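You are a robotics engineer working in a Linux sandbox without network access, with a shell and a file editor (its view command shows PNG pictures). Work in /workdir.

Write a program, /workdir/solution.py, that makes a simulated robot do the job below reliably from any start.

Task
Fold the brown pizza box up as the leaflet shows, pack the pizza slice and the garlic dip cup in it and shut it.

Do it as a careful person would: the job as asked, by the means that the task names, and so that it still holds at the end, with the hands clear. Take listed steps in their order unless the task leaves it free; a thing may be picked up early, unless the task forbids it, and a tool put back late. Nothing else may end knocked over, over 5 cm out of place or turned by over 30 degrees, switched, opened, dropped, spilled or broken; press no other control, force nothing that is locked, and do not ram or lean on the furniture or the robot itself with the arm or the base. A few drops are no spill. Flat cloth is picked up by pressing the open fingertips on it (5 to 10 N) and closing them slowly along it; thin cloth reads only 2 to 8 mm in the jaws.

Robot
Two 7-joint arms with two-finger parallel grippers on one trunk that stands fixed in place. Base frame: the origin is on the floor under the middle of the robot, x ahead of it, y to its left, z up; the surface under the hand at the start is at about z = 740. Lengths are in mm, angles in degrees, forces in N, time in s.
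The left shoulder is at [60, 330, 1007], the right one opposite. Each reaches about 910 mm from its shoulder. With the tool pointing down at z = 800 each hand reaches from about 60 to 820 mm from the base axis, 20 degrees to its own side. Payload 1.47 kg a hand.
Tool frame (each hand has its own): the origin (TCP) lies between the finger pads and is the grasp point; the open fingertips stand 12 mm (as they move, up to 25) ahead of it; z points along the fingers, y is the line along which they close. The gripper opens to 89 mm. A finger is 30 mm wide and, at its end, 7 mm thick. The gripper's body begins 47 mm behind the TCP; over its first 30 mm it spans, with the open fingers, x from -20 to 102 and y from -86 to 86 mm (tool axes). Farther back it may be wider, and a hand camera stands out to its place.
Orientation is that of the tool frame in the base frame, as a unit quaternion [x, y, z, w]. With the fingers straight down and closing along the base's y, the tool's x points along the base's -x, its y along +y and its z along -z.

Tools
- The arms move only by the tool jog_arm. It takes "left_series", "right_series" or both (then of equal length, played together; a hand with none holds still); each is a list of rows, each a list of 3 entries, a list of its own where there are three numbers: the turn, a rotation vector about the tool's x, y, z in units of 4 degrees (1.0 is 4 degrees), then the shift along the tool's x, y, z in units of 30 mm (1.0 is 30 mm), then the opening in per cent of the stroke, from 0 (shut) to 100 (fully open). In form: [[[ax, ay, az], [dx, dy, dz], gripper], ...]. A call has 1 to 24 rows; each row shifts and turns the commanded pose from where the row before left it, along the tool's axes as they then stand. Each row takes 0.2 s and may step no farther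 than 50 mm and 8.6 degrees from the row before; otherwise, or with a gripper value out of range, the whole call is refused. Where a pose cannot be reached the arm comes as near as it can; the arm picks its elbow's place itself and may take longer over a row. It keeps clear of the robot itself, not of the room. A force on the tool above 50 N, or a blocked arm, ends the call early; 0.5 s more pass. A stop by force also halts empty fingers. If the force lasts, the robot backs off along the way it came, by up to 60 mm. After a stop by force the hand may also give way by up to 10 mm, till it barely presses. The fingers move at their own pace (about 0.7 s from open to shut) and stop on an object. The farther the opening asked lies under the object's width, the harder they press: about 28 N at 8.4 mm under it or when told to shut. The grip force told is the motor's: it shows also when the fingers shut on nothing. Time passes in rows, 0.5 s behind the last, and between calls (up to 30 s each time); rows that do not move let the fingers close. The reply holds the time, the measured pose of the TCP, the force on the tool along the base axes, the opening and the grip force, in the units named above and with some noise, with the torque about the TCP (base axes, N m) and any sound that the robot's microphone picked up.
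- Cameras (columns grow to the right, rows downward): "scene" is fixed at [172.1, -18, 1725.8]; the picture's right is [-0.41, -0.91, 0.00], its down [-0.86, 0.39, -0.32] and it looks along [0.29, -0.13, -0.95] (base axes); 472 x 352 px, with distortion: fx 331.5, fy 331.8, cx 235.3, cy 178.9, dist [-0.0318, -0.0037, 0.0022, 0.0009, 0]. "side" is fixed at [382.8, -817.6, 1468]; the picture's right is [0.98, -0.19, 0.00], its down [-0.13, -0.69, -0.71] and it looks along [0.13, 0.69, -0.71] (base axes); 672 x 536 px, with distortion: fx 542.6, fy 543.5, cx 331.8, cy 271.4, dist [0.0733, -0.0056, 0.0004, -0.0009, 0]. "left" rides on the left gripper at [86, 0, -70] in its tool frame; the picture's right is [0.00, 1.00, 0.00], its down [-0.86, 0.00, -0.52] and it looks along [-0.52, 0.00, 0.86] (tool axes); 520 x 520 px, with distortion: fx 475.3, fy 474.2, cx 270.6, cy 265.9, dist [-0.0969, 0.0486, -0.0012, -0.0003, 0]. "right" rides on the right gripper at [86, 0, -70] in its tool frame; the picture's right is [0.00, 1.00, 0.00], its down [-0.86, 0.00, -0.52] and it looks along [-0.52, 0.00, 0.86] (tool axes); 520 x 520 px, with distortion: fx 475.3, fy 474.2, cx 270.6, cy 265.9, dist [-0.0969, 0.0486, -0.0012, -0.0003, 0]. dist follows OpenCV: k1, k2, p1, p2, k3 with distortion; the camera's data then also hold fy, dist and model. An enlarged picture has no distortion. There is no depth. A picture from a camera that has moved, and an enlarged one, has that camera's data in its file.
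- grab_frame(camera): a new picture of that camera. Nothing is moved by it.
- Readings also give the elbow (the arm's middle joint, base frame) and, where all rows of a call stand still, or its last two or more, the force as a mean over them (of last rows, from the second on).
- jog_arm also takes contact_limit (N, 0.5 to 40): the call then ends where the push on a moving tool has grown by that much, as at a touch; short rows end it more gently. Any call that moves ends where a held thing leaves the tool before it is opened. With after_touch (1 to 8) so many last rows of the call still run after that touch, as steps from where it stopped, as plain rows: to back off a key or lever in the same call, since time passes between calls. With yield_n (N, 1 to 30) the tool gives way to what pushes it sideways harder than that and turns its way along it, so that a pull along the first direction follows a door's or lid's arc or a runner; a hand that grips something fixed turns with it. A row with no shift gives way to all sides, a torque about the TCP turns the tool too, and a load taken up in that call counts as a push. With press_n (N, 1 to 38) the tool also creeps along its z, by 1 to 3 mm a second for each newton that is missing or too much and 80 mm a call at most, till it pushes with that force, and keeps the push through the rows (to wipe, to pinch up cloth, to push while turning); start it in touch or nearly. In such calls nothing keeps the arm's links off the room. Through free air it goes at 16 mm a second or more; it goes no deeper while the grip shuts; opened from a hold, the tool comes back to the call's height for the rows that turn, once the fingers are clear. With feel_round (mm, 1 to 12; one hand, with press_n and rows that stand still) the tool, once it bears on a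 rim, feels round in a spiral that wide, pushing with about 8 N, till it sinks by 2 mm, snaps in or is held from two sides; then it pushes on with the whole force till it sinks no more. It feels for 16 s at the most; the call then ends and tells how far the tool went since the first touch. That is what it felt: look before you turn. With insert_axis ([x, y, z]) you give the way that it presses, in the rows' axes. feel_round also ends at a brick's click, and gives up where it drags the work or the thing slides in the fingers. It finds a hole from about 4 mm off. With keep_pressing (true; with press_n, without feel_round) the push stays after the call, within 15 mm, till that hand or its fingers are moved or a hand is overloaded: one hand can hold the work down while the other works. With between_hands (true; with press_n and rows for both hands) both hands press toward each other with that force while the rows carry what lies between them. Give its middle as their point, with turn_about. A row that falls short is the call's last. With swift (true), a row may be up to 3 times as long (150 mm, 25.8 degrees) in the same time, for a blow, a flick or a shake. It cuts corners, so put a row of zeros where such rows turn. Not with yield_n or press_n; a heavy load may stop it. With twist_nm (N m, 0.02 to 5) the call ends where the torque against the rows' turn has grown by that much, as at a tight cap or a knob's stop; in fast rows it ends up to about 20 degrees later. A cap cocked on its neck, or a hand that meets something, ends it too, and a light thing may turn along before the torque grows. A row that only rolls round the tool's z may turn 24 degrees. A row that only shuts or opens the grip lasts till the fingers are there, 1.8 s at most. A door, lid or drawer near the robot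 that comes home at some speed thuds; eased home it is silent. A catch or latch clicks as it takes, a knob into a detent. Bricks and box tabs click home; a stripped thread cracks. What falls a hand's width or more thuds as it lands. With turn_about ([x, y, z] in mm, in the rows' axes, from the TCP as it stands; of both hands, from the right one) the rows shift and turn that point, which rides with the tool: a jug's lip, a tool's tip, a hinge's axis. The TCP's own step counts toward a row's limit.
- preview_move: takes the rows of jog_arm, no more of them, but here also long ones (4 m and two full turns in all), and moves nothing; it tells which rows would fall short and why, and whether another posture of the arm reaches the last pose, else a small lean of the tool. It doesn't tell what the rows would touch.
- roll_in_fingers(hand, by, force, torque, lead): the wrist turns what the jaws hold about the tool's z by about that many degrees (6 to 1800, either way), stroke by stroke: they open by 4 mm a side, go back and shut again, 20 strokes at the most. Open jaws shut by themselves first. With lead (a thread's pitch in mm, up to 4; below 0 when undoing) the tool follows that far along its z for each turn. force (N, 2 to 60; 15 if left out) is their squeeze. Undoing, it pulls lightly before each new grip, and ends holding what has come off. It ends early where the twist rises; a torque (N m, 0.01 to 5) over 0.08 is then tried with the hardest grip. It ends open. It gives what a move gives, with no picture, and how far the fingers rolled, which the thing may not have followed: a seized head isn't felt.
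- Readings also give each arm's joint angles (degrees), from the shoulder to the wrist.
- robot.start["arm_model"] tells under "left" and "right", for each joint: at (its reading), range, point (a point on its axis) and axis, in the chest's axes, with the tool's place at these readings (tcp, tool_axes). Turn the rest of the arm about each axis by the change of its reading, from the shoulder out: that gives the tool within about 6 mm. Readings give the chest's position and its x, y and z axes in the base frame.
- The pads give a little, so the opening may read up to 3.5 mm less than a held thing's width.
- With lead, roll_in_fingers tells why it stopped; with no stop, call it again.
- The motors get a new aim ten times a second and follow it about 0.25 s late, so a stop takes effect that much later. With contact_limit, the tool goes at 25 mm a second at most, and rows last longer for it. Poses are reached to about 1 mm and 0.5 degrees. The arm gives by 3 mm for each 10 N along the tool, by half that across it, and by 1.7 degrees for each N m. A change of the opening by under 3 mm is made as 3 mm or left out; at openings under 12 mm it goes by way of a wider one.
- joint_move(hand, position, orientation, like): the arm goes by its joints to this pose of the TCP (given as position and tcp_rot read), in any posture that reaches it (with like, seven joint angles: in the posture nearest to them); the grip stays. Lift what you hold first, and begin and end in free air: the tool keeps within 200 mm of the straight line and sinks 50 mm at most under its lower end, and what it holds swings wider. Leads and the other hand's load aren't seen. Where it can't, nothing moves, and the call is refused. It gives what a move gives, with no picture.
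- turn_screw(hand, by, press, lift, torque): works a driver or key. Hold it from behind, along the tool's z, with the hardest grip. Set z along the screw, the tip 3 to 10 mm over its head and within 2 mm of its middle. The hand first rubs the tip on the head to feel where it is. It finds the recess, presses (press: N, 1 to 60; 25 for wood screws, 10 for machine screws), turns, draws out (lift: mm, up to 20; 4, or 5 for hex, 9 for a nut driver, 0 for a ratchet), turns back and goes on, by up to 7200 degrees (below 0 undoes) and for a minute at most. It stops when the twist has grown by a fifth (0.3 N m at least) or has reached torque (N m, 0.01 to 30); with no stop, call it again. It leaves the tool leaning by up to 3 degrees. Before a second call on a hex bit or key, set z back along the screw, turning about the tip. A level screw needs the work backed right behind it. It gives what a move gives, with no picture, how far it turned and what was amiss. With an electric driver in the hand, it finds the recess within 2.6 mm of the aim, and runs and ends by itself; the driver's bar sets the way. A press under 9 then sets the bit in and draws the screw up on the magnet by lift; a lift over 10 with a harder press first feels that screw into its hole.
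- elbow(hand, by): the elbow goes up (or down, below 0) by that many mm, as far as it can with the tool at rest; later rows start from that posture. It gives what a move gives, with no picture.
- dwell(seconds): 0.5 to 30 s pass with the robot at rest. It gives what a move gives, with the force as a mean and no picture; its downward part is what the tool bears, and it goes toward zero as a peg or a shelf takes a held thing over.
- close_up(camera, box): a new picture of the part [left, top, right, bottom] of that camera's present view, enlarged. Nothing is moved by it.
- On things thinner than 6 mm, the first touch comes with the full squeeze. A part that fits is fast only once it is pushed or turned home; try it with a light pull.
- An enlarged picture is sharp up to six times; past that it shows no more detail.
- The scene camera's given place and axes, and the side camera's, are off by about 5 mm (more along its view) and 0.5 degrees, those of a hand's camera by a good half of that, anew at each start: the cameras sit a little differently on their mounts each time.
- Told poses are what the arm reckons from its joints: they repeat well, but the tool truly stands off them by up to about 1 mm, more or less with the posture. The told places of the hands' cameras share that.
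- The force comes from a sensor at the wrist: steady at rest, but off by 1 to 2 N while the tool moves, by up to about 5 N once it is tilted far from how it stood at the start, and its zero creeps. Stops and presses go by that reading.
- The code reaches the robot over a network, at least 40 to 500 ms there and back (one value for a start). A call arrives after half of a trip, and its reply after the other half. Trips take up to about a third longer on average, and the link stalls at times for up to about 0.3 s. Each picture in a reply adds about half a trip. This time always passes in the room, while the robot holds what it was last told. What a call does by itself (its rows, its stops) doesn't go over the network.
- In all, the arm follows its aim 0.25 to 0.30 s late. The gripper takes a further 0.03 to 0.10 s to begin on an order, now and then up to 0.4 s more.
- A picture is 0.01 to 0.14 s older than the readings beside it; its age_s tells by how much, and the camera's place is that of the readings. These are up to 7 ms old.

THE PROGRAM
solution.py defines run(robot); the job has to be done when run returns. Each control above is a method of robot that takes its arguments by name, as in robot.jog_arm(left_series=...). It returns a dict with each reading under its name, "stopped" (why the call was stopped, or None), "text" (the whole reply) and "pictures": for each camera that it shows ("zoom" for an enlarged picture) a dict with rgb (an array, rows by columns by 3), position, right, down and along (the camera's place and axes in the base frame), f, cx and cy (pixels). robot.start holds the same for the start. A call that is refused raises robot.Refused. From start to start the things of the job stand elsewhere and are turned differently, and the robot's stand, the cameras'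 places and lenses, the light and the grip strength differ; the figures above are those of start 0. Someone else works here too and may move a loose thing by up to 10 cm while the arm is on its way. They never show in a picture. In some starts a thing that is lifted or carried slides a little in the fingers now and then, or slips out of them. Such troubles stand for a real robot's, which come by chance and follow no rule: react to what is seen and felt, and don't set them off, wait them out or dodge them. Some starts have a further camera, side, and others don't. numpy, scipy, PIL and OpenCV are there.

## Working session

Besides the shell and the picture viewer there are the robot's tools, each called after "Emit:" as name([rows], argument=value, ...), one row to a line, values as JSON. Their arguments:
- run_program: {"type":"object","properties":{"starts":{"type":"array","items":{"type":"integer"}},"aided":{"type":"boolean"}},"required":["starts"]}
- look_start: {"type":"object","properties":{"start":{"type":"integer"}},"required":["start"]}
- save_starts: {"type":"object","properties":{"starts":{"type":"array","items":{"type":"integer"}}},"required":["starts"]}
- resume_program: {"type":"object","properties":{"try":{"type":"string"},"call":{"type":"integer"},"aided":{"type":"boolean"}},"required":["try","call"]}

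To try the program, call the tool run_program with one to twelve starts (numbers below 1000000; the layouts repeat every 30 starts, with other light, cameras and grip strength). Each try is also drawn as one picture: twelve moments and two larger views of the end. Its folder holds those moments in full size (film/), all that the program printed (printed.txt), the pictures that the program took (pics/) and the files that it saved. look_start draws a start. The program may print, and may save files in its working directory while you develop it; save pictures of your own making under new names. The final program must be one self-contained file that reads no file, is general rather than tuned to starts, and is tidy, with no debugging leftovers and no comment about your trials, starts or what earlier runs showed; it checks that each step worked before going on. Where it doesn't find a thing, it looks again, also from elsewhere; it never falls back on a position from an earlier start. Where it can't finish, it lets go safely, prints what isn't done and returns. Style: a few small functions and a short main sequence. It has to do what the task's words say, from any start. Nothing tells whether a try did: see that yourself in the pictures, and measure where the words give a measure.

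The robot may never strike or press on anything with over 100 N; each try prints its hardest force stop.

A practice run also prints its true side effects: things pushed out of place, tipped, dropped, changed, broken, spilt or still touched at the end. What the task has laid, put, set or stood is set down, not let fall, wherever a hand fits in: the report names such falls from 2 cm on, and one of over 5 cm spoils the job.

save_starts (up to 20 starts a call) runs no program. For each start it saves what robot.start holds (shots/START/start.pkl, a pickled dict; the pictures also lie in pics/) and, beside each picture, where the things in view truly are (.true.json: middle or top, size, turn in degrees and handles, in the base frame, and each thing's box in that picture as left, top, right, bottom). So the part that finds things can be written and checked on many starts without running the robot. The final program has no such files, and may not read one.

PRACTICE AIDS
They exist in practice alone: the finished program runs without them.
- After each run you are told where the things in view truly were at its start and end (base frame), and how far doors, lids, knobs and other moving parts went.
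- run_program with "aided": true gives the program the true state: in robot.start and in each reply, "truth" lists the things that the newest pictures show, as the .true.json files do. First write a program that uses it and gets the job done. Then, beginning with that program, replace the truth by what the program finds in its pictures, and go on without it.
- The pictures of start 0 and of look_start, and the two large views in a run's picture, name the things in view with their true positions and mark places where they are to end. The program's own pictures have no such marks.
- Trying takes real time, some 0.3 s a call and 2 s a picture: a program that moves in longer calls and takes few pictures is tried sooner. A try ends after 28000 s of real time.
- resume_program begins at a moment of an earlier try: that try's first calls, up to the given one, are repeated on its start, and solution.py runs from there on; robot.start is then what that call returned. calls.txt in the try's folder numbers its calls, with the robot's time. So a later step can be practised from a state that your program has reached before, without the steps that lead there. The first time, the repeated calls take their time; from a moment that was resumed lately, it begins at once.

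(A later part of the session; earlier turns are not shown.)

Emit:
run_program(starts=[226,227,228,231,233,234,235,237,238,239,240,241], aided=false)

```text
start 226: the program ran to its end; ended at 851 s after 455 calls; force stops 0; side effects: none; picture: runs/104_start226/film.png
truly, at the start (base frame, mm): brown pizza box middle [379.0, -267.0, 741.0], turned -159.0 degrees; pizza slice middle [502.0, 76.0, 750.0], turned 127.0 degrees; brown pizza box inside top [380.0, -268.0, 743.0], turned -159.0 degrees; garlic dip cup middle [334.0, 21.0, 752.0], turned 114.0 degrees; brown pizza box lid middle [462.0, -477.0, 741.0], turned to 0.0 degrees (shut 90.0, open 0.0); brown pizza box back wall middle [422.0, -374.0, 741.0], turned to -0.0 degrees (shut 90.0, open 0.0); brown pizza box left lid wing middle [557.0, -443.0, 741.0], turned to 0.0 degrees (shut 90.0, open 0.0); brown pizza box left back ear middle [524.0, -333.0, 741.0], turned to 0.0 degrees (shut 90.0, open 0.0); pizza box leaflet middle [733.0, -348.0, 873.0], turned -92.0 degrees; brown pizza box right lid wing middle [370.0, -517.0, 741.0], turned to 0.0 degrees (shut 90.0, open 0.0); brown pizza box left front ear middle [439.0, -117.0, 741.0], turned to -0.0 degrees (shut 90.0, open 0.0); brown pizza box right back ear middle [319.0, -414.0, 741.0], turned to 0.0 degrees (shut 90.0, open 0.0); brown pizza box inner wall middle [317.0, -108.0, 741.0], turned to 0.0 degrees (shut 90.0, open 0.0); brown pizza box lid flap middle [501.0, -576.0, 741.0], turned to 0.0 degrees (shut 90.0, open 0.0); brown pizza box wall top middle [327.0, -133.0, 741.0], turned to -0.0 degrees (shut 90.0, open 0.0); brown pizza box left side middle [482.0, -226.0, 741.0], turned to 0.0 degrees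 (shut 90.0, open 0.0)
truly, at the end (base frame, mm): brown pizza box middle [449.0, -118.0, 741.0], turned 180.0 degrees; pizza slice middle [417.0, -123.0, 753.0], turned 179.0 degrees; brown pizza box inside top [449.0, -120.0, 743.0], turned 180.0 degrees; garlic dip cup middle [484.0, -124.0, 755.0], turned -156.0 degrees; brown pizza box wall top middle [449.0, -29.0, 790.0], turned to 81.5 degrees (shut 90.0, open 0.0); brown pizza box front wall middle [449.0, -26.0, 766.0], turned to 89.5 degrees (shut 90.0, open 0.0); brown pizza box inner wall middle [449.0, -33.0, 767.0], turned to 97.5 degrees (shut 90.0, open 0.0); brown pizza box lid flap middle [449.0, -38.0, 763.0], turned to 85.1 degrees (shut 90.0, open 0.0); brown pizza box right front ear middle [392.0, -29.0, 765.0], turned to 89.6 degrees (shut 90.0, open 0.0); brown pizza box left front ear middle [506.0, -29.0, 765.0], turned to 89.6 degrees (shut 90.0, open 0.0); brown pizza box lid middle [449.0, -125.0, 786.0], turned to 94.6 degrees (shut 90.0, open 0.0); brown pizza box right side middle [363.0, -118.0, 766.0], turned to 90.9 degrees (shut 90.0, open 0.0); brown pizza box right lid wing middle [369.0, -122.0, 767.0], turned to 95.3 degrees (shut 90.0, open 0.0); brown pizza box left lid wing middle [529.0, -122.0, 767.0], turned to 95.5 degrees (shut 90.0, open 0.0); brown pizza box left side middle [536.0, -118.0, 766.0], turned to 90.2 degrees (shut 90.0, open 0.0); brown pizza box back wall middle [449.0, -210.0, 766.0], turned to 87.5 degrees (shut 90.0, open 0.0)
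truly, parts that move: brown pizza box lid turns from 90 (shut) to 0 (open) degrees: 0 at the start, -1.4 to 94.7 on the way, 94.6 at the end; brown pizza box back wall turns from 90 (shut) to 0 (open) degrees: -0 at the start, -1.7 to 90.5 on the way, 87.5 at the end; brown pizza box left lid wing turns from 90 (shut) to 0 (open) degrees: 0 at the start, 0 to 162.3 on the way, 95.5 at the end; brown pizza box left back ear turns from 90 (shut) to 0 (open) degrees: 0 at the start, -41.7 to 151.4 on the way, 89.4 at the end; brown pizza box right lid wing turns from 90 (shut) to 0 (open) degrees: 0 at the start, 0 to 161.8 on the way, 95.3 at the end; brown pizza box left front ear turns from 90 (shut) to 0 (open) degrees: -0 at the start, -41.7 to 145.3 on the way, 89.6 at the end; brown pizza box right back ear turns from 90 (shut) to 0 (open) degrees: 0 at the start, -63.6 to 151.2 on the way, 89.5 at the end; brown pizza box inner wall turns from 90 (shut) to 0 (open) degrees: 0 at the start, -6 to 111.1 on the way, 97.5 at the end
The box is folded, packed and shut.

start 227: the program ran to its end; ended at 790 s after 426 calls; force stops 0; side effects: none; picture: runs/104_start227/film.png
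truly, at the start (base frame, mm): brown pizza box middle [489.0, -157.0, 741.0], turned -169.0 degrees; pizza slice middle [537.0, 212.0, 750.0], turned -137.0 degrees; brown pizza box inside top [489.0, -159.0, 743.0], turned -169.0 degrees; garlic dip cup middle [374.0, 197.0, 752.0], turned 44.0 degrees; brown pizza box right side middle [380.0, -179.0, 741.0], turned to 0.0 degrees (shut 90.0, open 0.0); brown pizza box right back ear middle [403.0, -292.0, 741.0], turned to 0.0 degrees (shut 90.0, open 0.0); brown pizza box back wall middle [512.0, -271.0, 741.0], turned to -0.0 degrees (shut 90.0, open 0.0); brown pizza box right front ear middle [357.0, -64.0, 741.0], turned to -0.0 degrees (shut 90.0, open 0.0); brown pizza box inner wall middle [455.0, 9.0, 741.0], turned to 0.0 degrees (shut 90.0, open 0.0); brown pizza box front wall middle [466.0, -44.0, 741.0], turned to -0.0 degrees (shut 90.0, open 0.0); brown pizza box wall top middle [460.0, -17.0, 741.0], turned to -0.0 degrees (shut 90.0, open 0.0); brown pizza box left side middle [597.0, -135.0, 741.0], turned to 0.0 degrees (shut 90.0, open 0.0); brown pizza box left back ear middle [620.0, -248.0, 741.0], turned to 0.0 degrees (shut 90.0, open 0.0); brown pizza box left front ear middle [574.0, -20.0, 741.0], turned to -0.0 degrees (shut 90.0, open 0.0); brown pizza box right lid wing middle [435.0, -402.0, 741.0], turned to 0.0 degrees (shut 90.0, open 0.0); brown pizza box lid middle [534.0, -379.0, 741.0], turned to 0.0 degrees (shut 90.0, open 0.0)
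truly, at the end (base frame, mm): brown pizza box middle [465.0, -117.0, 741.0], turned -177.0 degrees; pizza slice middle [434.0, -122.0, 753.0], turned -177.0 degrees; brown pizza box inside top [465.0, -118.0, 743.0], turned -177.0 degrees; garlic dip cup middle [501.0, -121.0, 755.0], turned 90.0 degrees; brown pizza box wall top middle [461.0, -28.0, 790.0], turned to 81.4 degrees (shut 90.0, open 0.0); brown pizza box front wall middle [461.0, -25.0, 766.0], turned to 89.5 degrees (shut 90.0, open 0.0); brown pizza box inner wall middle [461.0, -32.0, 767.0], turned to 97.7 degrees (shut 90.0, open 0.0); brown pizza box lid flap middle [461.0, -37.0, 763.0], turned to 85.1 degrees (shut 90.0, open 0.0); brown pizza box right front ear middle [404.0, -31.0, 765.0], turned to 89.6 degrees (shut 90.0, open 0.0); brown pizza box left front ear middle [518.0, -26.0, 766.0], turned to 89.6 degrees (shut 90.0, open 0.0); brown pizza box lid middle [465.0, -124.0, 786.0], turned to 94.6 degrees (shut 90.0, open 0.0); brown pizza box right side middle [379.0, -120.0, 766.0], turned to 90.5 degrees (shut 90.0, open 0.0); brown pizza box right lid wing middle [384.0, -125.0, 767.0], turned to 94.0 degrees (shut 90.0, open 0.0); brown pizza box left lid wing middle [546.0, -118.0, 767.0], turned to 94.1 degrees (shut 90.0, open 0.0); brown pizza box left side middle [551.0, -113.0, 766.0], turned to 89.6 degrees (shut 90.0, open 0.0); brown pizza box back wall middle [469.0, -209.0, 766.0], turned to 87.5 degrees (shut 90.0, open 0.0)
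truly, parts that move: brown pizza box right side turns from 90 (shut) to 0 (open) degrees: 0 at the start, 0 to 156.7 on the way, 90.5 at the end; brown pizza box right back ear turns from 90 (shut) to 0 (open) degrees: 0 at the start, -65.1 to 151.6 on the way, 89.5 at the end; brown pizza box back wall turns from 90 (shut) to 0 (open) degrees: -0 at the start, -0.1 to 90.5 on the way, 87.5 at the end; brown pizza box right front ear turns from 90 (shut) to 0 (open) degrees: -0 at the start, -65.1 to 146.4 on the way, 89.6 at the end; brown pizza box inner wall turns from 90 (shut) to 0 (open) degrees: 0 at the start, -0.3 to 109.8 on the way, 97.7 at the end; brown pizza box front wall turns from 90 (shut) to 0 (open) degrees: -0 at the start, -0.1 to 90.5 on the way, 89.5 at the end; brown pizza box wall top turns from 90 (shut) to 0 (open) degrees: -0 at the start, -0 to 97.4 on the way, 81.4 at the end; brown pizza box left side turns from 90 (shut) to 0 (open) degrees: 0 at the start, 0 to 148.3 on the way, 89.6 at the end
The box is folded, packed and shut.

start 228: the program ran to its end; ended at 930 s after 455 calls; force stops 0; side effects: none; picture: runs/104_start228/film.png
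truly, at the start (base frame, mm): brown pizza box middle [516.0, -165.0, 741.0], turned 144.0 degrees; pizza slice middle [494.0, 156.0, 750.0], turned 133.0 degrees; brown pizza box inside top [515.0, -166.0, 743.0], turned 144.0 degrees; garlic dip cup middle [467.0, 281.0, 752.0], turned 90.0 degrees; brown pizza box right side middle [426.0, -100.0, 741.0], turned to 0.0 degrees (shut 90.0, open 0.0); brown pizza box right back ear middle [359.0, -194.0, 741.0], turned to 0.0 degrees (shut 90.0, open 0.0); brown pizza box back wall middle [448.0, -259.0, 741.0], turned to -0.0 degrees (shut 90.0, open 0.0); brown pizza box right front ear middle [495.0, -5.0, 741.0], turned to -0.0 degrees (shut 90.0, open 0.0); brown pizza box front wall middle [584.0, -71.0, 741.0], turned to -0.0 degrees (shut 90.0, open 0.0); brown pizza box wall top middle [600.0, -49.0, 741.0], turned to -0.0 degrees (shut 90.0, open 0.0); brown pizza box left side middle [606.0, -229.0, 741.0], turned to 0.0 degrees (shut 90.0, open 0.0); brown pizza box inner wall middle [616.0, -27.0, 741.0], turned to 0.0 degrees (shut 90.0, open 0.0); brown pizza box left back ear middle [538.0, -323.0, 741.0], turned to 0.0 degrees (shut 90.0, open 0.0); brown pizza box right lid wing middle [300.0, -292.0, 741.0], turned to 0.0 degrees (shut 90.0, open 0.0); brown pizza box lid middle [384.0, -348.0, 741.0], turned to 0.0 degrees (shut 90.0, open 0.0); brown pizza box left front ear middle [674.0, -134.0, 741.0], turned to -0.0 degrees (shut 90.0, open 0.0)
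truly, at the end (base frame, mm): brown pizza box middle [468.0, -119.0, 741.0], turned 179.0 degrees; pizza slice middle [436.0, -126.0, 753.0], turned 179.0 degrees; brown pizza box inside top [468.0, -121.0, 743.0], turned 179.0 degrees; garlic dip cup middle [503.0, -127.0, 755.0], turned 116.0 degrees; brown pizza box wall top middle [469.0, -31.0, 790.0], turned to 80.6 degrees (shut 90.0, open 0.0); brown pizza box front wall middle [469.0, -27.0, 766.0], turned to 89.5 degrees (shut 90.0, open 0.0); brown pizza box inner wall middle [469.0, -35.0, 767.0], turned to 98.4 degrees (shut 90.0, open 0.0); brown pizza box lid flap middle [469.0, -39.0, 763.0], turned to 85.1 degrees (shut 90.0, open 0.0); brown pizza box left front ear middle [527.0, -32.0, 766.0], turned to 89.6 degrees (shut 90.0, open 0.0); brown pizza box right front ear middle [412.0, -30.0, 765.0], turned to 89.6 degrees (shut 90.0, open 0.0); brown pizza box lid middle [468.0, -126.0, 786.0], turned to 94.6 degrees (shut 90.0, open 0.0); brown pizza box left lid wing middle [548.0, -125.0, 767.0], turned to 94.6 degrees (shut 90.0, open 0.0); brown pizza box left side middle [554.0, -121.0, 766.0], turned to 89.8 degrees (shut 90.0, open 0.0); brown pizza box right lid wing middle [387.0, -123.0, 767.0], turned to 95.3 degrees (shut 90.0, open 0.0); brown pizza box right side middle [382.0, -118.0, 766.0], turned to 90.6 degrees (shut 90.0, open 0.0); brown pizza box back wall middle [466.0, -212.0, 766.0], turned to 87.5 degrees (shut 90.0, open 0.0)
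truly, parts that move: brown pizza box right side turns from 90 (shut) to 0 (open) degrees: 0 at the start, 0 to 156.2 on the way, 90.6 at the end; brown pizza box right back ear turns from 90 (shut) to 0 (open) degrees: 0 at the start, -63.4 to 150.2 on the way, 89.5 at the end; brown pizza box back wall turns from 90 (shut) to 0 (open) degrees: -0 at the start, -0.1 to 90.5 on the way, 87.5 at the end; brown pizza box right front ear turns from 90 (shut) to 0 (open) degrees: -0 at the start, -63.4 to 149.2 on the way, 89.6 at the end; brown pizza box front wall turns from 90 (shut) to 0 (open) degrees: -0 at the start, -0.2 to 90.6 on the way, 89.5 at the end; brown pizza box wall top turns from 90 (shut) to 0 (open) degrees: -0 at the start, -0.3 to 97.6 on the way, 80.6 at the end; brown pizza box left side turns from 90 (shut) to 0 (open) degrees: 0 at the start, 0 to 150.4 on the way, 89.8 at the end; brown pizza box inner wall turns from 90 (shut) to 0 (open) degrees: 0 at the start, 0 to 110.4 on the way, 98.4 at the end
The box is folded, packed and shut.

start 231: the program ran to its end; ended at 839 s after 456 calls; force stops 0; side effects: none; picture: runs/104_start231/film.png
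truly, at the start (base frame, mm): brown pizza box middle [356.0, -142.0, 741.0], turned -165.0 degrees; pizza slice middle [467.0, 212.0, 750.0], turned 87.0 degrees; brown pizza box inside top [356.0, -144.0, 743.0], turned -165.0 degrees; garlic dip cup middle [337.0, 178.0, 752.0], turned 39.0 degrees; brown pizza box back wall middle [386.0, -254.0, 741.0], turned to -0.0 degrees (shut 90.0, open 0.0); brown pizza box left back ear middle [492.0, -224.0, 741.0], turned to 0.0 degrees (shut 90.0, open 0.0); brown pizza box left side middle [462.0, -113.0, 741.0], turned to 0.0 degrees (shut 90.0, open 0.0); brown pizza box lid middle [415.0, -360.0, 741.0], turned to 0.0 degrees (shut 90.0, open 0.0); brown pizza box right back ear middle [279.0, -282.0, 741.0], turned to 0.0 degrees (shut 90.0, open 0.0); brown pizza box left lid wing middle [513.0, -337.0, 741.0], turned to 0.0 degrees (shut 90.0, open 0.0); brown pizza box right side middle [249.0, -171.0, 741.0], turned to 0.0 degrees (shut 90.0, open 0.0); brown pizza box front wall middle [325.0, -30.0, 741.0], turned to -0.0 degrees (shut 90.0, open 0.0); brown pizza box right lid wing middle [318.0, -390.0, 741.0], turned to 0.0 degrees (shut 90.0, open 0.0); brown pizza box left front ear middle [432.0, 0.0, 741.0], turned to -0.0 degrees (shut 90.0, open 0.0); brown pizza box wall top middle [318.0, -4.0, 741.0], turned to -0.0 degrees (shut 90.0, open 0.0); brown pizza box right front ear middle [218.0, -57.0, 741.0], turned to -0.0 degrees (shut 90.0, open 0.0)
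truly, at the end (base frame, mm): brown pizza box middle [438.0, -120.0, 741.0], turned -177.0 degrees; pizza slice middle [408.0, -128.0, 753.0], turned 3.0 degrees; brown pizza box inside top [438.0, -122.0, 743.0], turned -177.0 degrees; garlic dip cup middle [475.0, -127.0, 755.0], turned 89.0 degrees; brown pizza box wall top middle [434.0, -32.0, 790.0], turned to 80.9 degrees (shut 90.0, open 0.0); brown pizza box front wall middle [434.0, -29.0, 766.0], turned to 89.5 degrees (shut 90.0, open 0.0); brown pizza box inner wall middle [435.0, -36.0, 767.0], turned to 98.2 degrees (shut 90.0, open 0.0); brown pizza box lid flap middle [435.0, -40.0, 763.0], turned to 85.1 degrees (shut 90.0, open 0.0); brown pizza box left front ear middle [492.0, -29.0, 766.0], turned to 89.6 degrees (shut 90.0, open 0.0); brown pizza box right front ear middle [377.0, -35.0, 765.0], turned to 89.6 degrees (shut 90.0, open 0.0); brown pizza box lid middle [439.0, -127.0, 786.0], turned to 94.6 degrees (shut 90.0, open 0.0); brown pizza box left lid wing middle [519.0, -121.0, 767.0], turned to 94.4 degrees (shut 90.0, open 0.0); brown pizza box left side middle [525.0, -116.0, 766.0], turned to 89.6 degrees (shut 90.0, open 0.0); brown pizza box right lid wing middle [358.0, -129.0, 767.0], turned to 95.5 degrees (shut 90.0, open 0.0); brown pizza box right side middle [352.0, -124.0, 766.0], turned to 90.6 degrees (shut 90.0, open 0.0); brown pizza box back wall middle [443.0, -213.0, 766.0], turned to 87.5 degrees (shut 90.0, open 0.0)
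truly, parts that move: brown pizza box back wall turns from 90 (shut) to 0 (open) degrees: -0 at the start, -0.1 to 90.5 on the way, 87.5 at the end; brown pizza box left back ear turns from 90 (shut) to 0 (open) degrees: 0 at the start, -39.7 to 151.5 on the way, 89.4 at the end; brown pizza box left side turns from 90 (shut) to 0 (open) degrees: 0 at the start, 0 to 149.7 on the way, 89.6 at the end; brown pizza box lid turns from 90 (shut) to 0 (open) degrees: 0 at the start, -1.5 to 94.7 on the way, 94.6 at the end; brown pizza box right back ear turns from 90 (shut) to 0 (open) degrees: 0 at the start, -62.3 to 150.5 on the way, 89.5 at the end; brown pizza box left lid wing turns from 90 (shut) to 0 (open) degrees: 0 at the start, 0 to 160.6 on the way, 94.4 at the end; brown pizza box right side turns from 90 (shut) to 0 (open) degrees: 0 at the start, 0 to 155.8 on the way, 90.6 at the end; brown pizza box front wall turns from 90 (shut) to 0 (open) degrees: -0 at the start, -0.1 to 90.5 on the way, 89.5 at the end
The box is folded, packed and shut.

start 233: the program ran to its end; ended at 795 s after 439 calls; force stops 0; side effects: none; picture: runs/104_start233/film.png
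truly, at the start (base frame, mm): brown pizza box middle [433.0, -188.0, 741.0], turned 176.0 degrees; pizza slice middle [540.0, 57.0, 750.0], turned -127.0 degrees; brown pizza box inside top [433.0, -190.0, 743.0], turned 176.0 degrees; garlic dip cup middle [441.0, 182.0, 752.0], turned 101.0 degrees; brown pizza box left back ear middle [535.0, -311.0, 741.0], turned to 0.0 degrees (shut 90.0, open 0.0); brown pizza box left lid wing middle [518.0, -424.0, 741.0], turned to 0.0 degrees (shut 90.0, open 0.0); brown pizza box back wall middle [425.0, -304.0, 741.0], turned to -0.0 degrees (shut 90.0, open 0.0); pizza box leaflet middle [758.0, -241.0, 873.0], turned -87.0 degrees; brown pizza box left side middle [543.0, -196.0, 741.0], turned to 0.0 degrees (shut 90.0, open 0.0); brown pizza box lid middle [417.0, -414.0, 741.0], turned to 0.0 degrees (shut 90.0, open 0.0); brown pizza box inner wall middle [445.0, -19.0, 741.0], turned to 0.0 degrees (shut 90.0, open 0.0); brown pizza box wall top middle [443.0, -46.0, 741.0], turned to -0.0 degrees (shut 90.0, open 0.0); brown pizza box right back ear middle [315.0, -296.0, 741.0], turned to 0.0 degrees (shut 90.0, open 0.0); brown pizza box lid flap middle [410.0, -520.0, 741.0], turned to 0.0 degrees (shut 90.0, open 0.0); brown pizza box front wall middle [441.0, -73.0, 741.0], turned to -0.0 degrees (shut 90.0, open 0.0); brown pizza box right lid wing middle [317.0, -410.0, 741.0], turned to 0.0 degrees (shut 90.0, open 0.0)
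truly, at the end (base frame, mm): brown pizza box middle [451.0, -118.0, 741.0], turned -179.0 degrees; pizza slice middle [417.0, -124.0, 753.0], turned -179.0 degrees; brown pizza box inside top [451.0, -120.0, 743.0], turned -179.0 degrees; brown pizza box wall top middle [449.0, -29.0, 790.0], turned to 82.6 degrees (shut 90.0, open 0.0); brown pizza box front wall middle [449.0, -26.0, 766.0], turned to 89.5 degrees (shut 90.0, open 0.0); brown pizza box inner wall middle [450.0, -33.0, 767.0], turned to 96.4 degrees (shut 90.0, open 0.0); brown pizza box lid flap middle [450.0, -38.0, 763.0], turned to 85.1 degrees (shut 90.0, open 0.0); brown pizza box left front ear middle [507.0, -29.0, 765.0], turned to 89.6 degrees (shut 90.0, open 0.0); brown pizza box right front ear middle [392.0, -30.0, 765.0], turned to 89.6 degrees (shut 90.0, open 0.0); brown pizza box lid middle [451.0, -125.0, 786.0], turned to 94.6 degrees (shut 90.0, open 0.0); brown pizza box left side middle [537.0, -117.0, 766.0], turned to 90.3 degrees (shut 90.0, open 0.0); brown pizza box left lid wing middle [531.0, -121.0, 767.0], turned to 94.5 degrees (shut 90.0, open 0.0); brown pizza box right side middle [364.0, -119.0, 766.0], turned to 90.4 degrees (shut 90.0, open 0.0); brown pizza box right lid wing middle [369.0, -123.0, 767.0], turned to 91.8 degrees (shut 90.0, open 0.0); brown pizza box back wall middle [452.0, -210.0, 766.0], turned to 87.5 degrees (shut 90.0, open 0.0); brown pizza box left back ear middle [511.0, -206.0, 765.0], turned to 89.4 degrees (shut 90.0, open 0.0)
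truly, parts that move: brown pizza box left back ear turns from 90 (shut) to 0 (open) degrees: 0 at the start, -54 to 150.6 on the way, 89.4 at the end; brown pizza box left lid wing turns from 90 (shut) to 0 (open) degrees: 0 at the start, 0 to 161.4 on the way, 94.5 at the end; brown pizza box back wall turns from 90 (shut) to 0 (open) degrees: -0 at the start, -1.4 to 90.5 on the way, 87.5 at the end; brown pizza box left side turns from 90 (shut) to 0 (open) degrees: 0 at the start, 0 to 153.5 on the way, 90.3 at the end; brown pizza box lid turns from 90 (shut) to 0 (open) degrees: 0 at the start, -1.4 to 94.7 on the way, 94.6 at the end; brown pizza box inner wall turns from 90 (shut) to 0 (open) degrees: 0 at the start, 0 to 101.5 on the way, 96.4 at the end; brown pizza box wall top turns from 90 (shut) to 0 (open) degrees: -0 at the start, -0.1 to 97.5 on the way, 82.6 at the end; brown pizza box right back ear turns from 90 (shut) to 0 (open) degrees: 0 at the start, -62.3 to 151.7 on the way, 89.4 at the end
The box is folded, packed and shut.

start 234: the program ran to its end; ended at 904 s after 428 calls; force stops 0; side effects: none; picture: runs/104_start234/film.png
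truly, at the start (base frame, mm): brown pizza box middle [457.0, -84.0, 741.0], turned 170.0 degrees; pizza slice middle [422.0, 181.0, 750.0], turned 168.0 degrees; brown pizza box inside top [457.0, -86.0, 743.0], turned 170.0 degrees; garlic dip cup middle [628.0, 233.0, 752.0], turned -139.0 degrees; brown pizza box back wall middle [437.0, -198.0, 741.0], turned to -0.0 degrees (shut 90.0, open 0.0); brown pizza box right side middle [348.0, -65.0, 741.0], turned to 0.0 degrees (shut 90.0, open 0.0); brown pizza box left side middle [566.0, -103.0, 741.0], turned to 0.0 degrees (shut 90.0, open 0.0); brown pizza box right back ear middle [328.0, -178.0, 741.0], turned to 0.0 degrees (shut 90.0, open 0.0); brown pizza box left back ear middle [546.0, -217.0, 741.0], turned to 0.0 degrees (shut 90.0, open 0.0); brown pizza box front wall middle [477.0, 30.0, 741.0], turned to -0.0 degrees (shut 90.0, open 0.0); brown pizza box wall top middle [482.0, 57.0, 741.0], turned to -0.0 degrees (shut 90.0, open 0.0); brown pizza box right front ear middle [369.0, 51.0, 741.0], turned to -0.0 degrees (shut 90.0, open 0.0); brown pizza box lid middle [418.0, -307.0, 741.0], turned to 0.0 degrees (shut 90.0, open 0.0); brown pizza box left front ear middle [586.0, 12.0, 741.0], turned to -0.0 degrees (shut 90.0, open 0.0); brown pizza box inner wall middle [487.0, 83.0, 741.0], turned to 0.0 degrees (shut 90.0, open 0.0); brown pizza box right lid wing middle [318.0, -293.0, 741.0], turned to 0.0 degrees (shut 90.0, open 0.0)
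truly, at the end (base frame, mm): brown pizza box middle [457.0, -120.0, 741.0], turned 179.0 degrees; pizza slice middle [424.0, -126.0, 753.0], turned 179.0 degrees; brown pizza box inside top [457.0, -122.0, 743.0], turned 179.0 degrees; garlic dip cup middle [494.0, -125.0, 755.0], turned -110.0 degrees; brown pizza box wall top middle [458.0, -32.0, 790.0], turned to 81.3 degrees (shut 90.0, open 0.0); brown pizza box front wall middle [458.0, -28.0, 766.0], turned to 89.5 degrees (shut 90.0, open 0.0); brown pizza box inner wall middle [458.0, -36.0, 767.0], turned to 97.8 degrees (shut 90.0, open 0.0); brown pizza box lid flap middle [458.0, -40.0, 763.0], turned to 85.1 degrees (shut 90.0, open 0.0); brown pizza box right front ear middle [401.0, -31.0, 765.0], turned to 89.6 degrees (shut 90.0, open 0.0); brown pizza box left front ear middle [515.0, -32.0, 765.0], turned to 89.6 degrees (shut 90.0, open 0.0); brown pizza box lid middle [457.0, -127.0, 786.0], turned to 94.6 degrees (shut 90.0, open 0.0); brown pizza box right lid wing middle [376.0, -124.0, 768.0], turned to 95.7 degrees (shut 90.0, open 0.0); brown pizza box right side middle [370.0, -119.0, 766.0], turned to 90.7 degrees (shut 90.0, open 0.0); brown pizza box left lid wing middle [537.0, -126.0, 767.0], turned to 94.9 degrees (shut 90.0, open 0.0); brown pizza box left side middle [543.0, -121.0, 766.0], turned to 90.1 degrees (shut 90.0, open 0.0); brown pizza box back wall middle [456.0, -213.0, 766.0], turned to 87.5 degrees (shut 90.0, open 0.0)
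truly, parts that move: brown pizza box back wall turns from 90 (shut) to 0 (open) degrees: -0 at the start, -0.1 to 90.5 on the way, 87.5 at the end; brown pizza box right side turns from 90 (shut) to 0 (open) degrees: 0 at the start, 0 to 156.3 on the way, 90.7 at the end; brown pizza box left side turns from 90 (shut) to 0 (open) degrees: 0 at the start, 0 to 151.5 on the way, 90.1 at the end; brown pizza box right back ear turns from 90 (shut) to 0 (open) degrees: 0 at the start, -63.8 to 152.1 on the way, 89.5 at the end; brown pizza box left back ear turns from 90 (shut) to 0 (open) degrees: 0 at the start, -46.7 to 150.8 on the way, 89.4 at the end; brown pizza box front wall turns from 90 (shut) to 0 (open) degrees: -0 at the start, -0.1 to 90.5 on the way, 89.5 at the end; brown pizza box wall top turns from 90 (shut) to 0 (open) degrees: -0 at the start, -0 to 97.5 on the way, 81.3 at the end; brown pizza box right front ear turns from 90 (shut) to 0 (open) degrees: -0 at the start, -63.9 to 146.7 on the way, 89.6 at the end
pack the slice: the pizza slice is not between the fingers
The box is folded, packed and shut.

start 235: the program ran to its end; ended at 853 s after 453 calls; force stops 0; side effects: none; picture: runs/104_start235/film.png
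truly, at the start (base frame, mm): brown pizza box middle [447.0, -214.0, 741.0], turned 155.0 degrees; pizza slice middle [594.0, 136.0, 750.0], turned 146.0 degrees; brown pizza box inside top [447.0, -216.0, 743.0], turned 155.0 degrees; garlic dip cup middle [419.0, 87.0, 752.0], turned 2.0 degrees; brown pizza box left side middle [548.0, -261.0, 741.0], turned to 0.0 degrees (shut 90.0, open 0.0); brown pizza box back wall middle [398.0, -319.0, 741.0], turned to -0.0 degrees (shut 90.0, open 0.0); brown pizza box left back ear middle [499.0, -365.0, 741.0], turned to 0.0 degrees (shut 90.0, open 0.0); brown pizza box front wall middle [496.0, -109.0, 741.0], turned to -0.0 degrees (shut 90.0, open 0.0); brown pizza box right side middle [347.0, -167.0, 741.0], turned to 0.0 degrees (shut 90.0, open 0.0); brown pizza box left front ear middle [597.0, -155.0, 741.0], turned to -0.0 degrees (shut 90.0, open 0.0); brown pizza box right back ear middle [298.0, -272.0, 741.0], turned to 0.0 degrees (shut 90.0, open 0.0); brown pizza box wall top middle [508.0, -85.0, 741.0], turned to -0.0 degrees (shut 90.0, open 0.0); brown pizza box lid middle [352.0, -419.0, 741.0], turned to 0.0 degrees (shut 90.0, open 0.0); brown pizza box left lid wing middle [441.0, -465.0, 741.0], turned to 0.0 degrees (shut 90.0, open 0.0); pizza box leaflet middle [754.0, -290.0, 873.0], turned -104.0 degrees; brown pizza box inner wall middle [519.0, -60.0, 741.0], turned to 0.0 degrees (shut 90.0, open 0.0)
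truly, at the end (base frame, mm): brown pizza box middle [451.0, -113.0, 741.0], turned -179.0 degrees; pizza slice middle [418.0, -119.0, 753.0], turned -180.0 degrees; brown pizza box inside top [451.0, -115.0, 743.0], turned -179.0 degrees; brown pizza box wall top middle [450.0, -25.0, 790.0], turned to 81.6 degrees (shut 90.0, open 0.0); brown pizza box front wall middle [450.0, -21.0, 766.0], turned to 89.5 degrees (shut 90.0, open 0.0); brown pizza box inner wall middle [450.0, -29.0, 767.0], turned to 97.5 degrees (shut 90.0, open 0.0); brown pizza box lid flap middle [450.0, -33.0, 763.0], turned to 85.1 degrees (shut 90.0, open 0.0); brown pizza box left front ear middle [507.0, -24.0, 765.0], turned to 89.6 degrees (shut 90.0, open 0.0); brown pizza box right front ear middle [393.0, -25.0, 765.0], turned to 89.6 degrees (shut 90.0, open 0.0); brown pizza box lid middle [451.0, -120.0, 786.0], turned to 94.6 degrees (shut 90.0, open 0.0); brown pizza box right side middle [365.0, -114.0, 766.0], turned to 91.1 degrees (shut 90.0, open 0.0); brown pizza box right lid wing middle [371.0, -119.0, 767.0], turned to 95.1 degrees (shut 90.0, open 0.0); brown pizza box left lid wing middle [531.0, -117.0, 767.0], turned to 95.4 degrees (shut 90.0, open 0.0); brown pizza box left side middle [537.0, -112.0, 766.0], turned to 90.1 degrees (shut 90.0, open 0.0); brown pizza box back wall middle [452.0, -206.0, 766.0], turned to 87.5 degrees (shut 90.0, open 0.0); brown pizza box left back ear middle [511.0, -201.0, 765.0], turned to 89.4 degrees (shut 90.0, open 0.0)
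truly, parts that move: brown pizza box left side turns from 90 (shut) to 0 (open) degrees: 0 at the start, 0 to 150.8 on the way, 90.1 at the end; brown pizza box back wall turns from 90 (shut) to 0 (open) degrees: -0 at the start, -0.2 to 90.5 on the way, 87.5 at the end; brown pizza box left back ear turns from 90 (shut) to 0 (open) degrees: 0 at the start, -44.2 to 150.6 on the way, 89.4 at the end; brown pizza box front wall turns from 90 (shut) to 0 (open) degrees: -0 at the start, -0.2 to 90.5 on the way, 89.5 at the end; brown pizza box right side turns from 90 (shut) to 0 (open) degrees: 0 at the start, 0 to 155.9 on the way, 91.1 at the end; brown pizza box left front ear turns from 90 (shut) to 0 (open) degrees: -0 at the start, -44.2 to 145.6 on the way, 89.6 at the end; brown pizza box right back ear turns from 90 (shut) to 0 (open) degrees: 0 at the start, -62.4 to 150.8 on the way, 89.5 at the end; brown pizza box wall top turns from 90 (shut) to 0 (open) degrees: -0 at the start, -0.3 to 96.9 on the way, 81.6 at the end
The box is folded, packed and shut.

start 237: the program ran to its end; ended at 815 s after 429 calls; force stops 0; side effects: none; picture: runs/104_start237/film.png
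truly, at the start (base frame, mm): brown pizza box middle [457.0, 50.0, 741.0], turned 155.0 degrees; pizza slice middle [727.0, 180.0, 750.0], turned -34.0 degrees; brown pizza box inside top [456.0, 49.0, 743.0], turned 155.0 degrees; garlic dip cup middle [488.0, 358.0, 752.0], turned 52.0 degrees; brown pizza box back wall middle [408.0, -55.0, 741.0], turned to -0.0 degrees (shut 90.0, open 0.0); brown pizza box left back ear middle [508.0, -101.0, 741.0], turned to 0.0 degrees (shut 90.0, open 0.0); brown pizza box left side middle [557.0, 4.0, 741.0], turned to 0.0 degrees (shut 90.0, open 0.0); brown pizza box lid middle [361.0, -155.0, 741.0], turned to -0.0 degrees (shut 90.0, open 0.0); brown pizza box left lid wing middle [451.0, -200.0, 741.0], turned to 0.0 degrees (shut 90.0, open 0.0); brown pizza box right back ear middle [308.0, -7.0, 741.0], turned to 0.0 degrees (shut 90.0, open 0.0); brown pizza box right front ear middle [406.0, 204.0, 741.0], turned to -0.0 degrees (shut 90.0, open 0.0); brown pizza box right side middle [357.0, 97.0, 741.0], turned to 0.0 degrees (shut 90.0, open 0.0); brown pizza box right lid wing middle [269.0, -115.0, 741.0], turned to 0.0 degrees (shut 90.0, open 0.0); brown pizza box front wall middle [506.0, 155.0, 741.0], turned to -0.0 degrees (shut 90.0, open 0.0); brown pizza box left front ear middle [607.0, 110.0, 741.0], turned to -0.0 degrees (shut 90.0, open 0.0); brown pizza box inner wall middle [529.0, 205.0, 741.0], turned to 0.0 degrees (shut 90.0, open 0.0)
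truly, at the end (base frame, mm): brown pizza box middle [470.0, -112.0, 741.0], turned 177.0 degrees; pizza slice middle [438.0, -116.0, 753.0], turned -3.0 degrees; brown pizza box inside top [470.0, -113.0, 743.0], turned 177.0 degrees; garlic dip cup middle [509.0, -119.0, 755.0], turned 65.0 degrees; brown pizza box wall top middle [475.0, -23.0, 790.0], turned to 81.6 degrees (shut 90.0, open 0.0); brown pizza box front wall middle [475.0, -20.0, 766.0], turned to 89.5 degrees (shut 90.0, open 0.0); brown pizza box inner wall middle [475.0, -27.0, 767.0], turned to 97.4 degrees (shut 90.0, open 0.0); brown pizza box lid flap middle [474.0, -32.0, 763.0], turned to 85.1 degrees (shut 90.0, open 0.0); brown pizza box right front ear middle [418.0, -21.0, 765.0], turned to 89.6 degrees (shut 90.0, open 0.0); brown pizza box left front ear middle [532.0, -26.0, 766.0], turned to 89.6 degrees (shut 90.0, open 0.0); brown pizza box lid middle [470.0, -119.0, 786.0], turned to 94.6 degrees (shut 90.0, open 0.0); brown pizza box right side middle [384.0, -107.0, 766.0], turned to 90.3 degrees (shut 90.0, open 0.0); brown pizza box right lid wing middle [389.0, -112.0, 767.0], turned to 93.4 degrees (shut 90.0, open 0.0); brown pizza box left lid wing middle [550.0, -120.0, 767.0], turned to 94.8 degrees (shut 90.0, open 0.0); brown pizza box left side middle [557.0, -116.0, 766.0], turned to 89.9 degrees (shut 90.0, open 0.0); brown pizza box back wall middle [466.0, -204.0, 766.0], turned to 87.5 degrees (shut 90.0, open 0.0)
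truly, parts that move: brown pizza box back wall turns from 90 (shut) to 0 (open) degrees: -0 at the start, -0.1 to 90.5 on the way, 87.5 at the end; brown pizza box left back ear turns from 90 (shut) to 0 (open) degrees: 0 at the start, -44.3 to 149.4 on the way, 89.4 at the end; brown pizza box left side turns from 90 (shut) to 0 (open) degrees: 0 at the start, 0 to 150.9 on the way, 89.9 at the end; brown pizza box lid turns from 90 (shut) to 0 (open) degrees: -0 at the start, -1.4 to 94.7 on the way, 94.6 at the end; brown pizza box left lid wing turns from 90 (shut) to 0 (open) degrees: 0 at the start, 0 to 161.8 on the way, 94.8 at the end; brown pizza box right back ear turns from 90 (shut) to 0 (open) degrees: 0 at the start, -60.2 to 150.8 on the way, 89.4 at the end; brown pizza box right front ear turns from 90 (shut) to 0 (open) degrees: -0 at the start, -60.2 to 144.8 on the way, 89.6 at the end; brown pizza box right side turns from 90 (shut) to 0 (open) degrees: 0 at the start, 0 to 155.2 on the way, 90.3 at the end
The box is folded, packed and shut.

start 238: the program ran to its end; ended at 787 s after 429 calls; force stops 0; side effects: none; picture: runs/104_start238/film.png
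truly, at the start (base frame, mm): brown pizza box middle [488.0, 40.0, 741.0], turned 175.0 degrees; pizza slice middle [776.0, 80.0, 750.0], turned -74.0 degrees; brown pizza box inside top [488.0, 39.0, 743.0], turned 175.0 degrees; garlic dip cup middle [593.0, 333.0, 752.0], turned -110.0 degrees; brown pizza box back wall middle [478.0, -75.0, 741.0], turned to -0.0 degrees (shut 90.0, open 0.0); brown pizza box lid middle [467.0, -185.0, 741.0], turned to 0.0 degrees (shut 90.0, open 0.0); brown pizza box right back ear middle [368.0, -64.0, 741.0], turned to 0.0 degrees (shut 90.0, open 0.0); brown pizza box right lid wing middle [367.0, -179.0, 741.0], turned to 0.0 degrees (shut 90.0, open 0.0); brown pizza box left back ear middle [588.0, -85.0, 741.0], turned to 0.0 degrees (shut 90.0, open 0.0); brown pizza box left lid wing middle [567.0, -198.0, 741.0], turned to 0.0 degrees (shut 90.0, open 0.0); brown pizza box right side middle [378.0, 51.0, 741.0], turned to 0.0 degrees (shut 90.0, open 0.0); brown pizza box lid flap middle [457.0, -291.0, 741.0], turned to 0.0 degrees (shut 90.0, open 0.0); brown pizza box left side middle [599.0, 30.0, 741.0], turned to 0.0 degrees (shut 90.0, open 0.0); brown pizza box right front ear middle [390.0, 168.0, 741.0], turned to -0.0 degrees (shut 90.0, open 0.0); brown pizza box inner wall middle [505.0, 210.0, 741.0], turned to 0.0 degrees (shut 90.0, open 0.0); brown pizza box wall top middle [502.0, 183.0, 741.0], turned to -0.0 degrees (shut 90.0, open 0.0)
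truly, at the end (base frame, mm): brown pizza box middle [513.0, -113.0, 741.0], turned -179.0 degrees; pizza slice middle [480.0, -118.0, 753.0], turned 180.0 degrees; brown pizza box inside top [513.0, -115.0, 743.0], turned -179.0 degrees; garlic dip cup middle [549.0, -120.0, 755.0], turned -90.0 degrees; brown pizza box wall top middle [512.0, -25.0, 790.0], turned to 80.8 degrees (shut 90.0, open 0.0); brown pizza box front wall middle [512.0, -22.0, 766.0], turned to 89.5 degrees (shut 90.0, open 0.0); brown pizza box inner wall middle [512.0, -29.0, 767.0], turned to 98.2 degrees (shut 90.0, open 0.0); brown pizza box lid flap middle [512.0, -33.0, 763.0], turned to 85.1 degrees (shut 90.0, open 0.0); brown pizza box left front ear middle [569.0, -24.0, 766.0], turned to 89.6 degrees (shut 90.0, open 0.0); brown pizza box right front ear middle [455.0, -26.0, 765.0], turned to 89.6 degrees (shut 90.0, open 0.0); brown pizza box lid middle [513.0, -120.0, 786.0], turned to 94.6 degrees (shut 90.0, open 0.0); brown pizza box left side middle [599.0, -112.0, 766.0], turned to 89.6 degrees (shut 90.0, open 0.0); brown pizza box left lid wing middle [594.0, -117.0, 767.0], turned to 93.4 degrees (shut 90.0, open 0.0); brown pizza box right side middle [427.0, -114.0, 766.0], turned to 91.0 degrees (shut 90.0, open 0.0); brown pizza box right lid wing middle [432.0, -119.0, 767.0], turned to 94.2 degrees (shut 90.0, open 0.0); brown pizza box back wall middle [514.0, -206.0, 766.0], turned to 87.5 degrees (shut 90.0, open 0.0)
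truly, parts that move: brown pizza box back wall turns from 90 (shut) to 0 (open) degrees: -0 at the start, -0.1 to 90.5 on the way, 87.5 at the end; brown pizza box lid turns from 90 (shut) to 0 (open) degrees: 0 at the start, -1.3 to 94.7 on the way, 94.6 at the end; brown pizza box right back ear turns from 90 (shut) to 0 (open) degrees: 0 at the start, -60 to 150.6 on the way, 89.5 at the end; brown pizza box right lid wing turns from 90 (shut) to 0 (open) degrees: 0 at the start, 0 to 160.6 on the way, 94.2 at the end; brown pizza box left back ear turns from 90 (shut) to 0 (open) degrees: 0 at the start, -28 to 149.6 on the way, 89.4 at the end; brown pizza box left lid wing turns from 90 (shut) to 0 (open) degrees: 0 at the start, 0 to 159.2 on the way, 93.4 at the end; brown pizza box right side turns from 90 (shut) to 0 (open) degrees: 0 at the start, 0 to 155.1 on the way, 91 at the end; brown pizza box lid flap turns from 90 (shut) to 0 (open) degrees: 0 at the start, 0 to 115.5 on the way, 85.1 at the end
The box is folded, packed and shut.

start 239: the program ran to its end; ended at 872 s after 455 calls; force stops 0; side effects: none; picture: runs/104_start239/film.png
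truly, at the start (base frame, mm): brown pizza box middle [534.0, -169.0, 741.0], turned -161.0 degrees; pizza slice middle [541.0, 122.0, 750.0], turned -45.0 degrees; brown pizza box inside top [535.0, -171.0, 743.0], turned -161.0 degrees; garlic dip cup middle [679.0, 32.0, 752.0], turned -27.0 degrees; brown pizza box right side middle [429.0, -205.0, 741.0], turned to 0.0 degrees (shut 90.0, open 0.0); brown pizza box right front ear middle [392.0, -93.0, 741.0], turned to -0.0 degrees (shut 90.0, open 0.0); brown pizza box right back ear middle [466.0, -314.0, 741.0], turned to 0.0 degrees (shut 90.0, open 0.0); brown pizza box front wall middle [497.0, -60.0, 741.0], turned to -0.0 degrees (shut 90.0, open 0.0); brown pizza box wall top middle [489.0, -34.0, 741.0], turned to -0.0 degrees (shut 90.0, open 0.0); brown pizza box back wall middle [571.0, -279.0, 741.0], turned to -0.0 degrees (shut 90.0, open 0.0); brown pizza box inner wall middle [480.0, -8.0, 741.0], turned to 0.0 degrees (shut 90.0, open 0.0); brown pizza box left side middle [639.0, -134.0, 741.0], turned to 0.0 degrees (shut 90.0, open 0.0); brown pizza box right lid wing middle [511.0, -419.0, 741.0], turned to 0.0 degrees (shut 90.0, open 0.0); brown pizza box left front ear middle [602.0, -23.0, 741.0], turned to -0.0 degrees (shut 90.0, open 0.0); brown pizza box left back ear middle [675.0, -244.0, 741.0], turned to 0.0 degrees (shut 90.0, open 0.0); brown pizza box lid middle [606.0, -384.0, 741.0], turned to 0.0 degrees (shut 90.0, open 0.0)
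truly, at the end (base frame, mm): brown pizza box middle [509.0, -117.0, 741.0], turned -179.0 degrees; pizza slice middle [476.0, -125.0, 753.0], turned 2.0 degrees; brown pizza box inside top [509.0, -118.0, 743.0], turned -179.0 degrees; garlic dip cup middle [547.0, -122.0, 755.0], turned 20.0 degrees; brown pizza box wall top middle [507.0, -28.0, 790.0], turned to 81.5 degrees (shut 90.0, open 0.0); brown pizza box front wall middle [507.0, -25.0, 766.0], turned to 89.5 degrees (shut 90.0, open 0.0); brown pizza box inner wall middle [507.0, -32.0, 767.0], turned to 97.5 degrees (shut 90.0, open 0.0); brown pizza box lid flap middle [507.0, -37.0, 763.0], turned to 85.1 degrees (shut 90.0, open 0.0); brown pizza box right front ear middle [450.0, -30.0, 765.0], turned to 89.6 degrees (shut 90.0, open 0.0); brown pizza box left front ear middle [564.0, -27.0, 766.0], turned to 89.6 degrees (shut 90.0, open 0.0); brown pizza box lid middle [509.0, -124.0, 786.0], turned to 94.6 degrees (shut 90.0, open 0.0); brown pizza box right side middle [423.0, -119.0, 766.0], turned to 90.6 degrees (shut 90.0, open 0.0); brown pizza box right lid wing middle [429.0, -123.0, 767.0], turned to 94.7 degrees (shut 90.0, open 0.0); brown pizza box left lid wing middle [590.0, -119.0, 767.0], turned to 93.9 degrees (shut 90.0, open 0.0); brown pizza box left side middle [595.0, -115.0, 766.0], turned to 90.0 degrees (shut 90.0, open 0.0); brown pizza box back wall middle [511.0, -209.0, 766.0], turned to 87.5 degrees (shut 90.0, open 0.0)
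truly, parts that move: brown pizza box right side turns from 90 (shut) to 0 (open) degrees: 0 at the start, 0 to 156.4 on the way, 90.6 at the end; brown pizza box right front ear turns from 90 (shut) to 0 (open) degrees: -0 at the start, -64 to 146.5 on the way, 89.6 at the end; brown pizza box right back ear turns from 90 (shut) to 0 (open) degrees: 0 at the start, -64 to 151.4 on the way, 89.5 at the end; brown pizza box front wall turns from 90 (shut) to 0 (open) degrees: -0 at the start, -0.2 to 90.6 on the way, 89.5 at the end; brown pizza box wall top turns from 90 (shut) to 0 (open) degrees: -0 at the start, -0.3 to 97.9 on the way, 81.5 at the end; brown pizza box back wall turns from 90 (shut) to 0 (open) degrees: -0 at the start, -1.5 to 90.5 on the way, 87.5 at the end; brown pizza box inner wall turns from 90 (shut) to 0 (open) degrees: 0 at the start, -0.4 to 110 on the way, 97.5 at the end; brown pizza box left side turns from 90 (shut) to 0 (open) degrees: 0 at the start, 0 to 147.7 on the way, 90 at the end
The box is folded, packed and shut.

start 240: the program ran to its end; ended at 850 s after 453 calls; force stops 0; side effects: none; picture: runs/104_start240/film.png
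truly, at the start (base frame, mm): brown pizza box middle [490.0, -152.0, 741.0], turned 144.0 degrees; pizza slice middle [671.0, 59.0, 750.0], turned -93.0 degrees; brown pizza box inside top [489.0, -154.0, 743.0], turned 144.0 degrees; garlic dip cup middle [447.0, 171.0, 752.0], turned -176.0 degrees; brown pizza box left back ear middle [513.0, -310.0, 741.0], turned to 0.0 degrees (shut 90.0, open 0.0); brown pizza box left side middle [580.0, -217.0, 741.0], turned to 0.0 degrees (shut 90.0, open 0.0); brown pizza box back wall middle [423.0, -246.0, 741.0], turned to -0.0 degrees (shut 90.0, open 0.0); brown pizza box left lid wing middle [438.0, -397.0, 741.0], turned to 0.0 degrees (shut 90.0, open 0.0); brown pizza box right front ear middle [469.0, 8.0, 741.0], turned to -0.0 degrees (shut 90.0, open 0.0); brown pizza box lid middle [359.0, -336.0, 741.0], turned to 0.0 degrees (shut 90.0, open 0.0); brown pizza box left front ear middle [649.0, -121.0, 741.0], turned to -0.0 degrees (shut 90.0, open 0.0); brown pizza box inner wall middle [589.0, -14.0, 741.0], turned to 0.0 degrees (shut 90.0, open 0.0); brown pizza box wall top middle [574.0, -36.0, 741.0], turned to -0.0 degrees (shut 90.0, open 0.0); brown pizza box front wall middle [558.0, -58.0, 741.0], turned to -0.0 degrees (shut 90.0, open 0.0); brown pizza box right back ear middle [333.0, -181.0, 741.0], turned to 0.0 degrees (shut 90.0, open 0.0); brown pizza box right side middle [400.0, -88.0, 741.0], turned to 0.0 degrees (shut 90.0, open 0.0)
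truly, at the end (base frame, mm): brown pizza box middle [465.0, -118.0, 741.0], turned -180.0 degrees; pizza slice middle [432.0, -124.0, 753.0], turned -179.0 degrees; brown pizza box inside top [465.0, -120.0, 743.0], turned -180.0 degrees; garlic dip cup middle [500.0, -123.0, 755.0], turned -134.0 degrees; brown pizza box wall top middle [464.0, -29.0, 790.0], turned to 80.5 degrees (shut 90.0, open 0.0); brown pizza box front wall middle [464.0, -26.0, 766.0], turned to 89.5 degrees (shut 90.0, open 0.0); brown pizza box inner wall middle [464.0, -33.0, 767.0], turned to 98.5 degrees (shut 90.0, open 0.0); brown pizza box lid flap middle [464.0, -38.0, 763.0], turned to 85.1 degrees (shut 90.0, open 0.0); brown pizza box right front ear middle [407.0, -30.0, 765.0], turned to 89.6 degrees (shut 90.0, open 0.0); brown pizza box left front ear middle [521.0, -29.0, 766.0], turned to 89.6 degrees (shut 90.0, open 0.0); brown pizza box lid middle [465.0, -125.0, 786.0], turned to 94.6 degrees (shut 90.0, open 0.0); brown pizza box right side middle [378.0, -118.0, 766.0], turned to 90.9 degrees (shut 90.0, open 0.0); brown pizza box right lid wing middle [384.0, -123.0, 767.0], turned to 95.0 degrees (shut 90.0, open 0.0); brown pizza box left lid wing middle [545.0, -122.0, 767.0], turned to 94.7 degrees (shut 90.0, open 0.0); brown pizza box left side middle [551.0, -117.0, 766.0], turned to 89.8 degrees (shut 90.0, open 0.0); brown pizza box back wall middle [465.0, -211.0, 766.0], turned to 87.5 degrees (shut 90.0, open 0.0)
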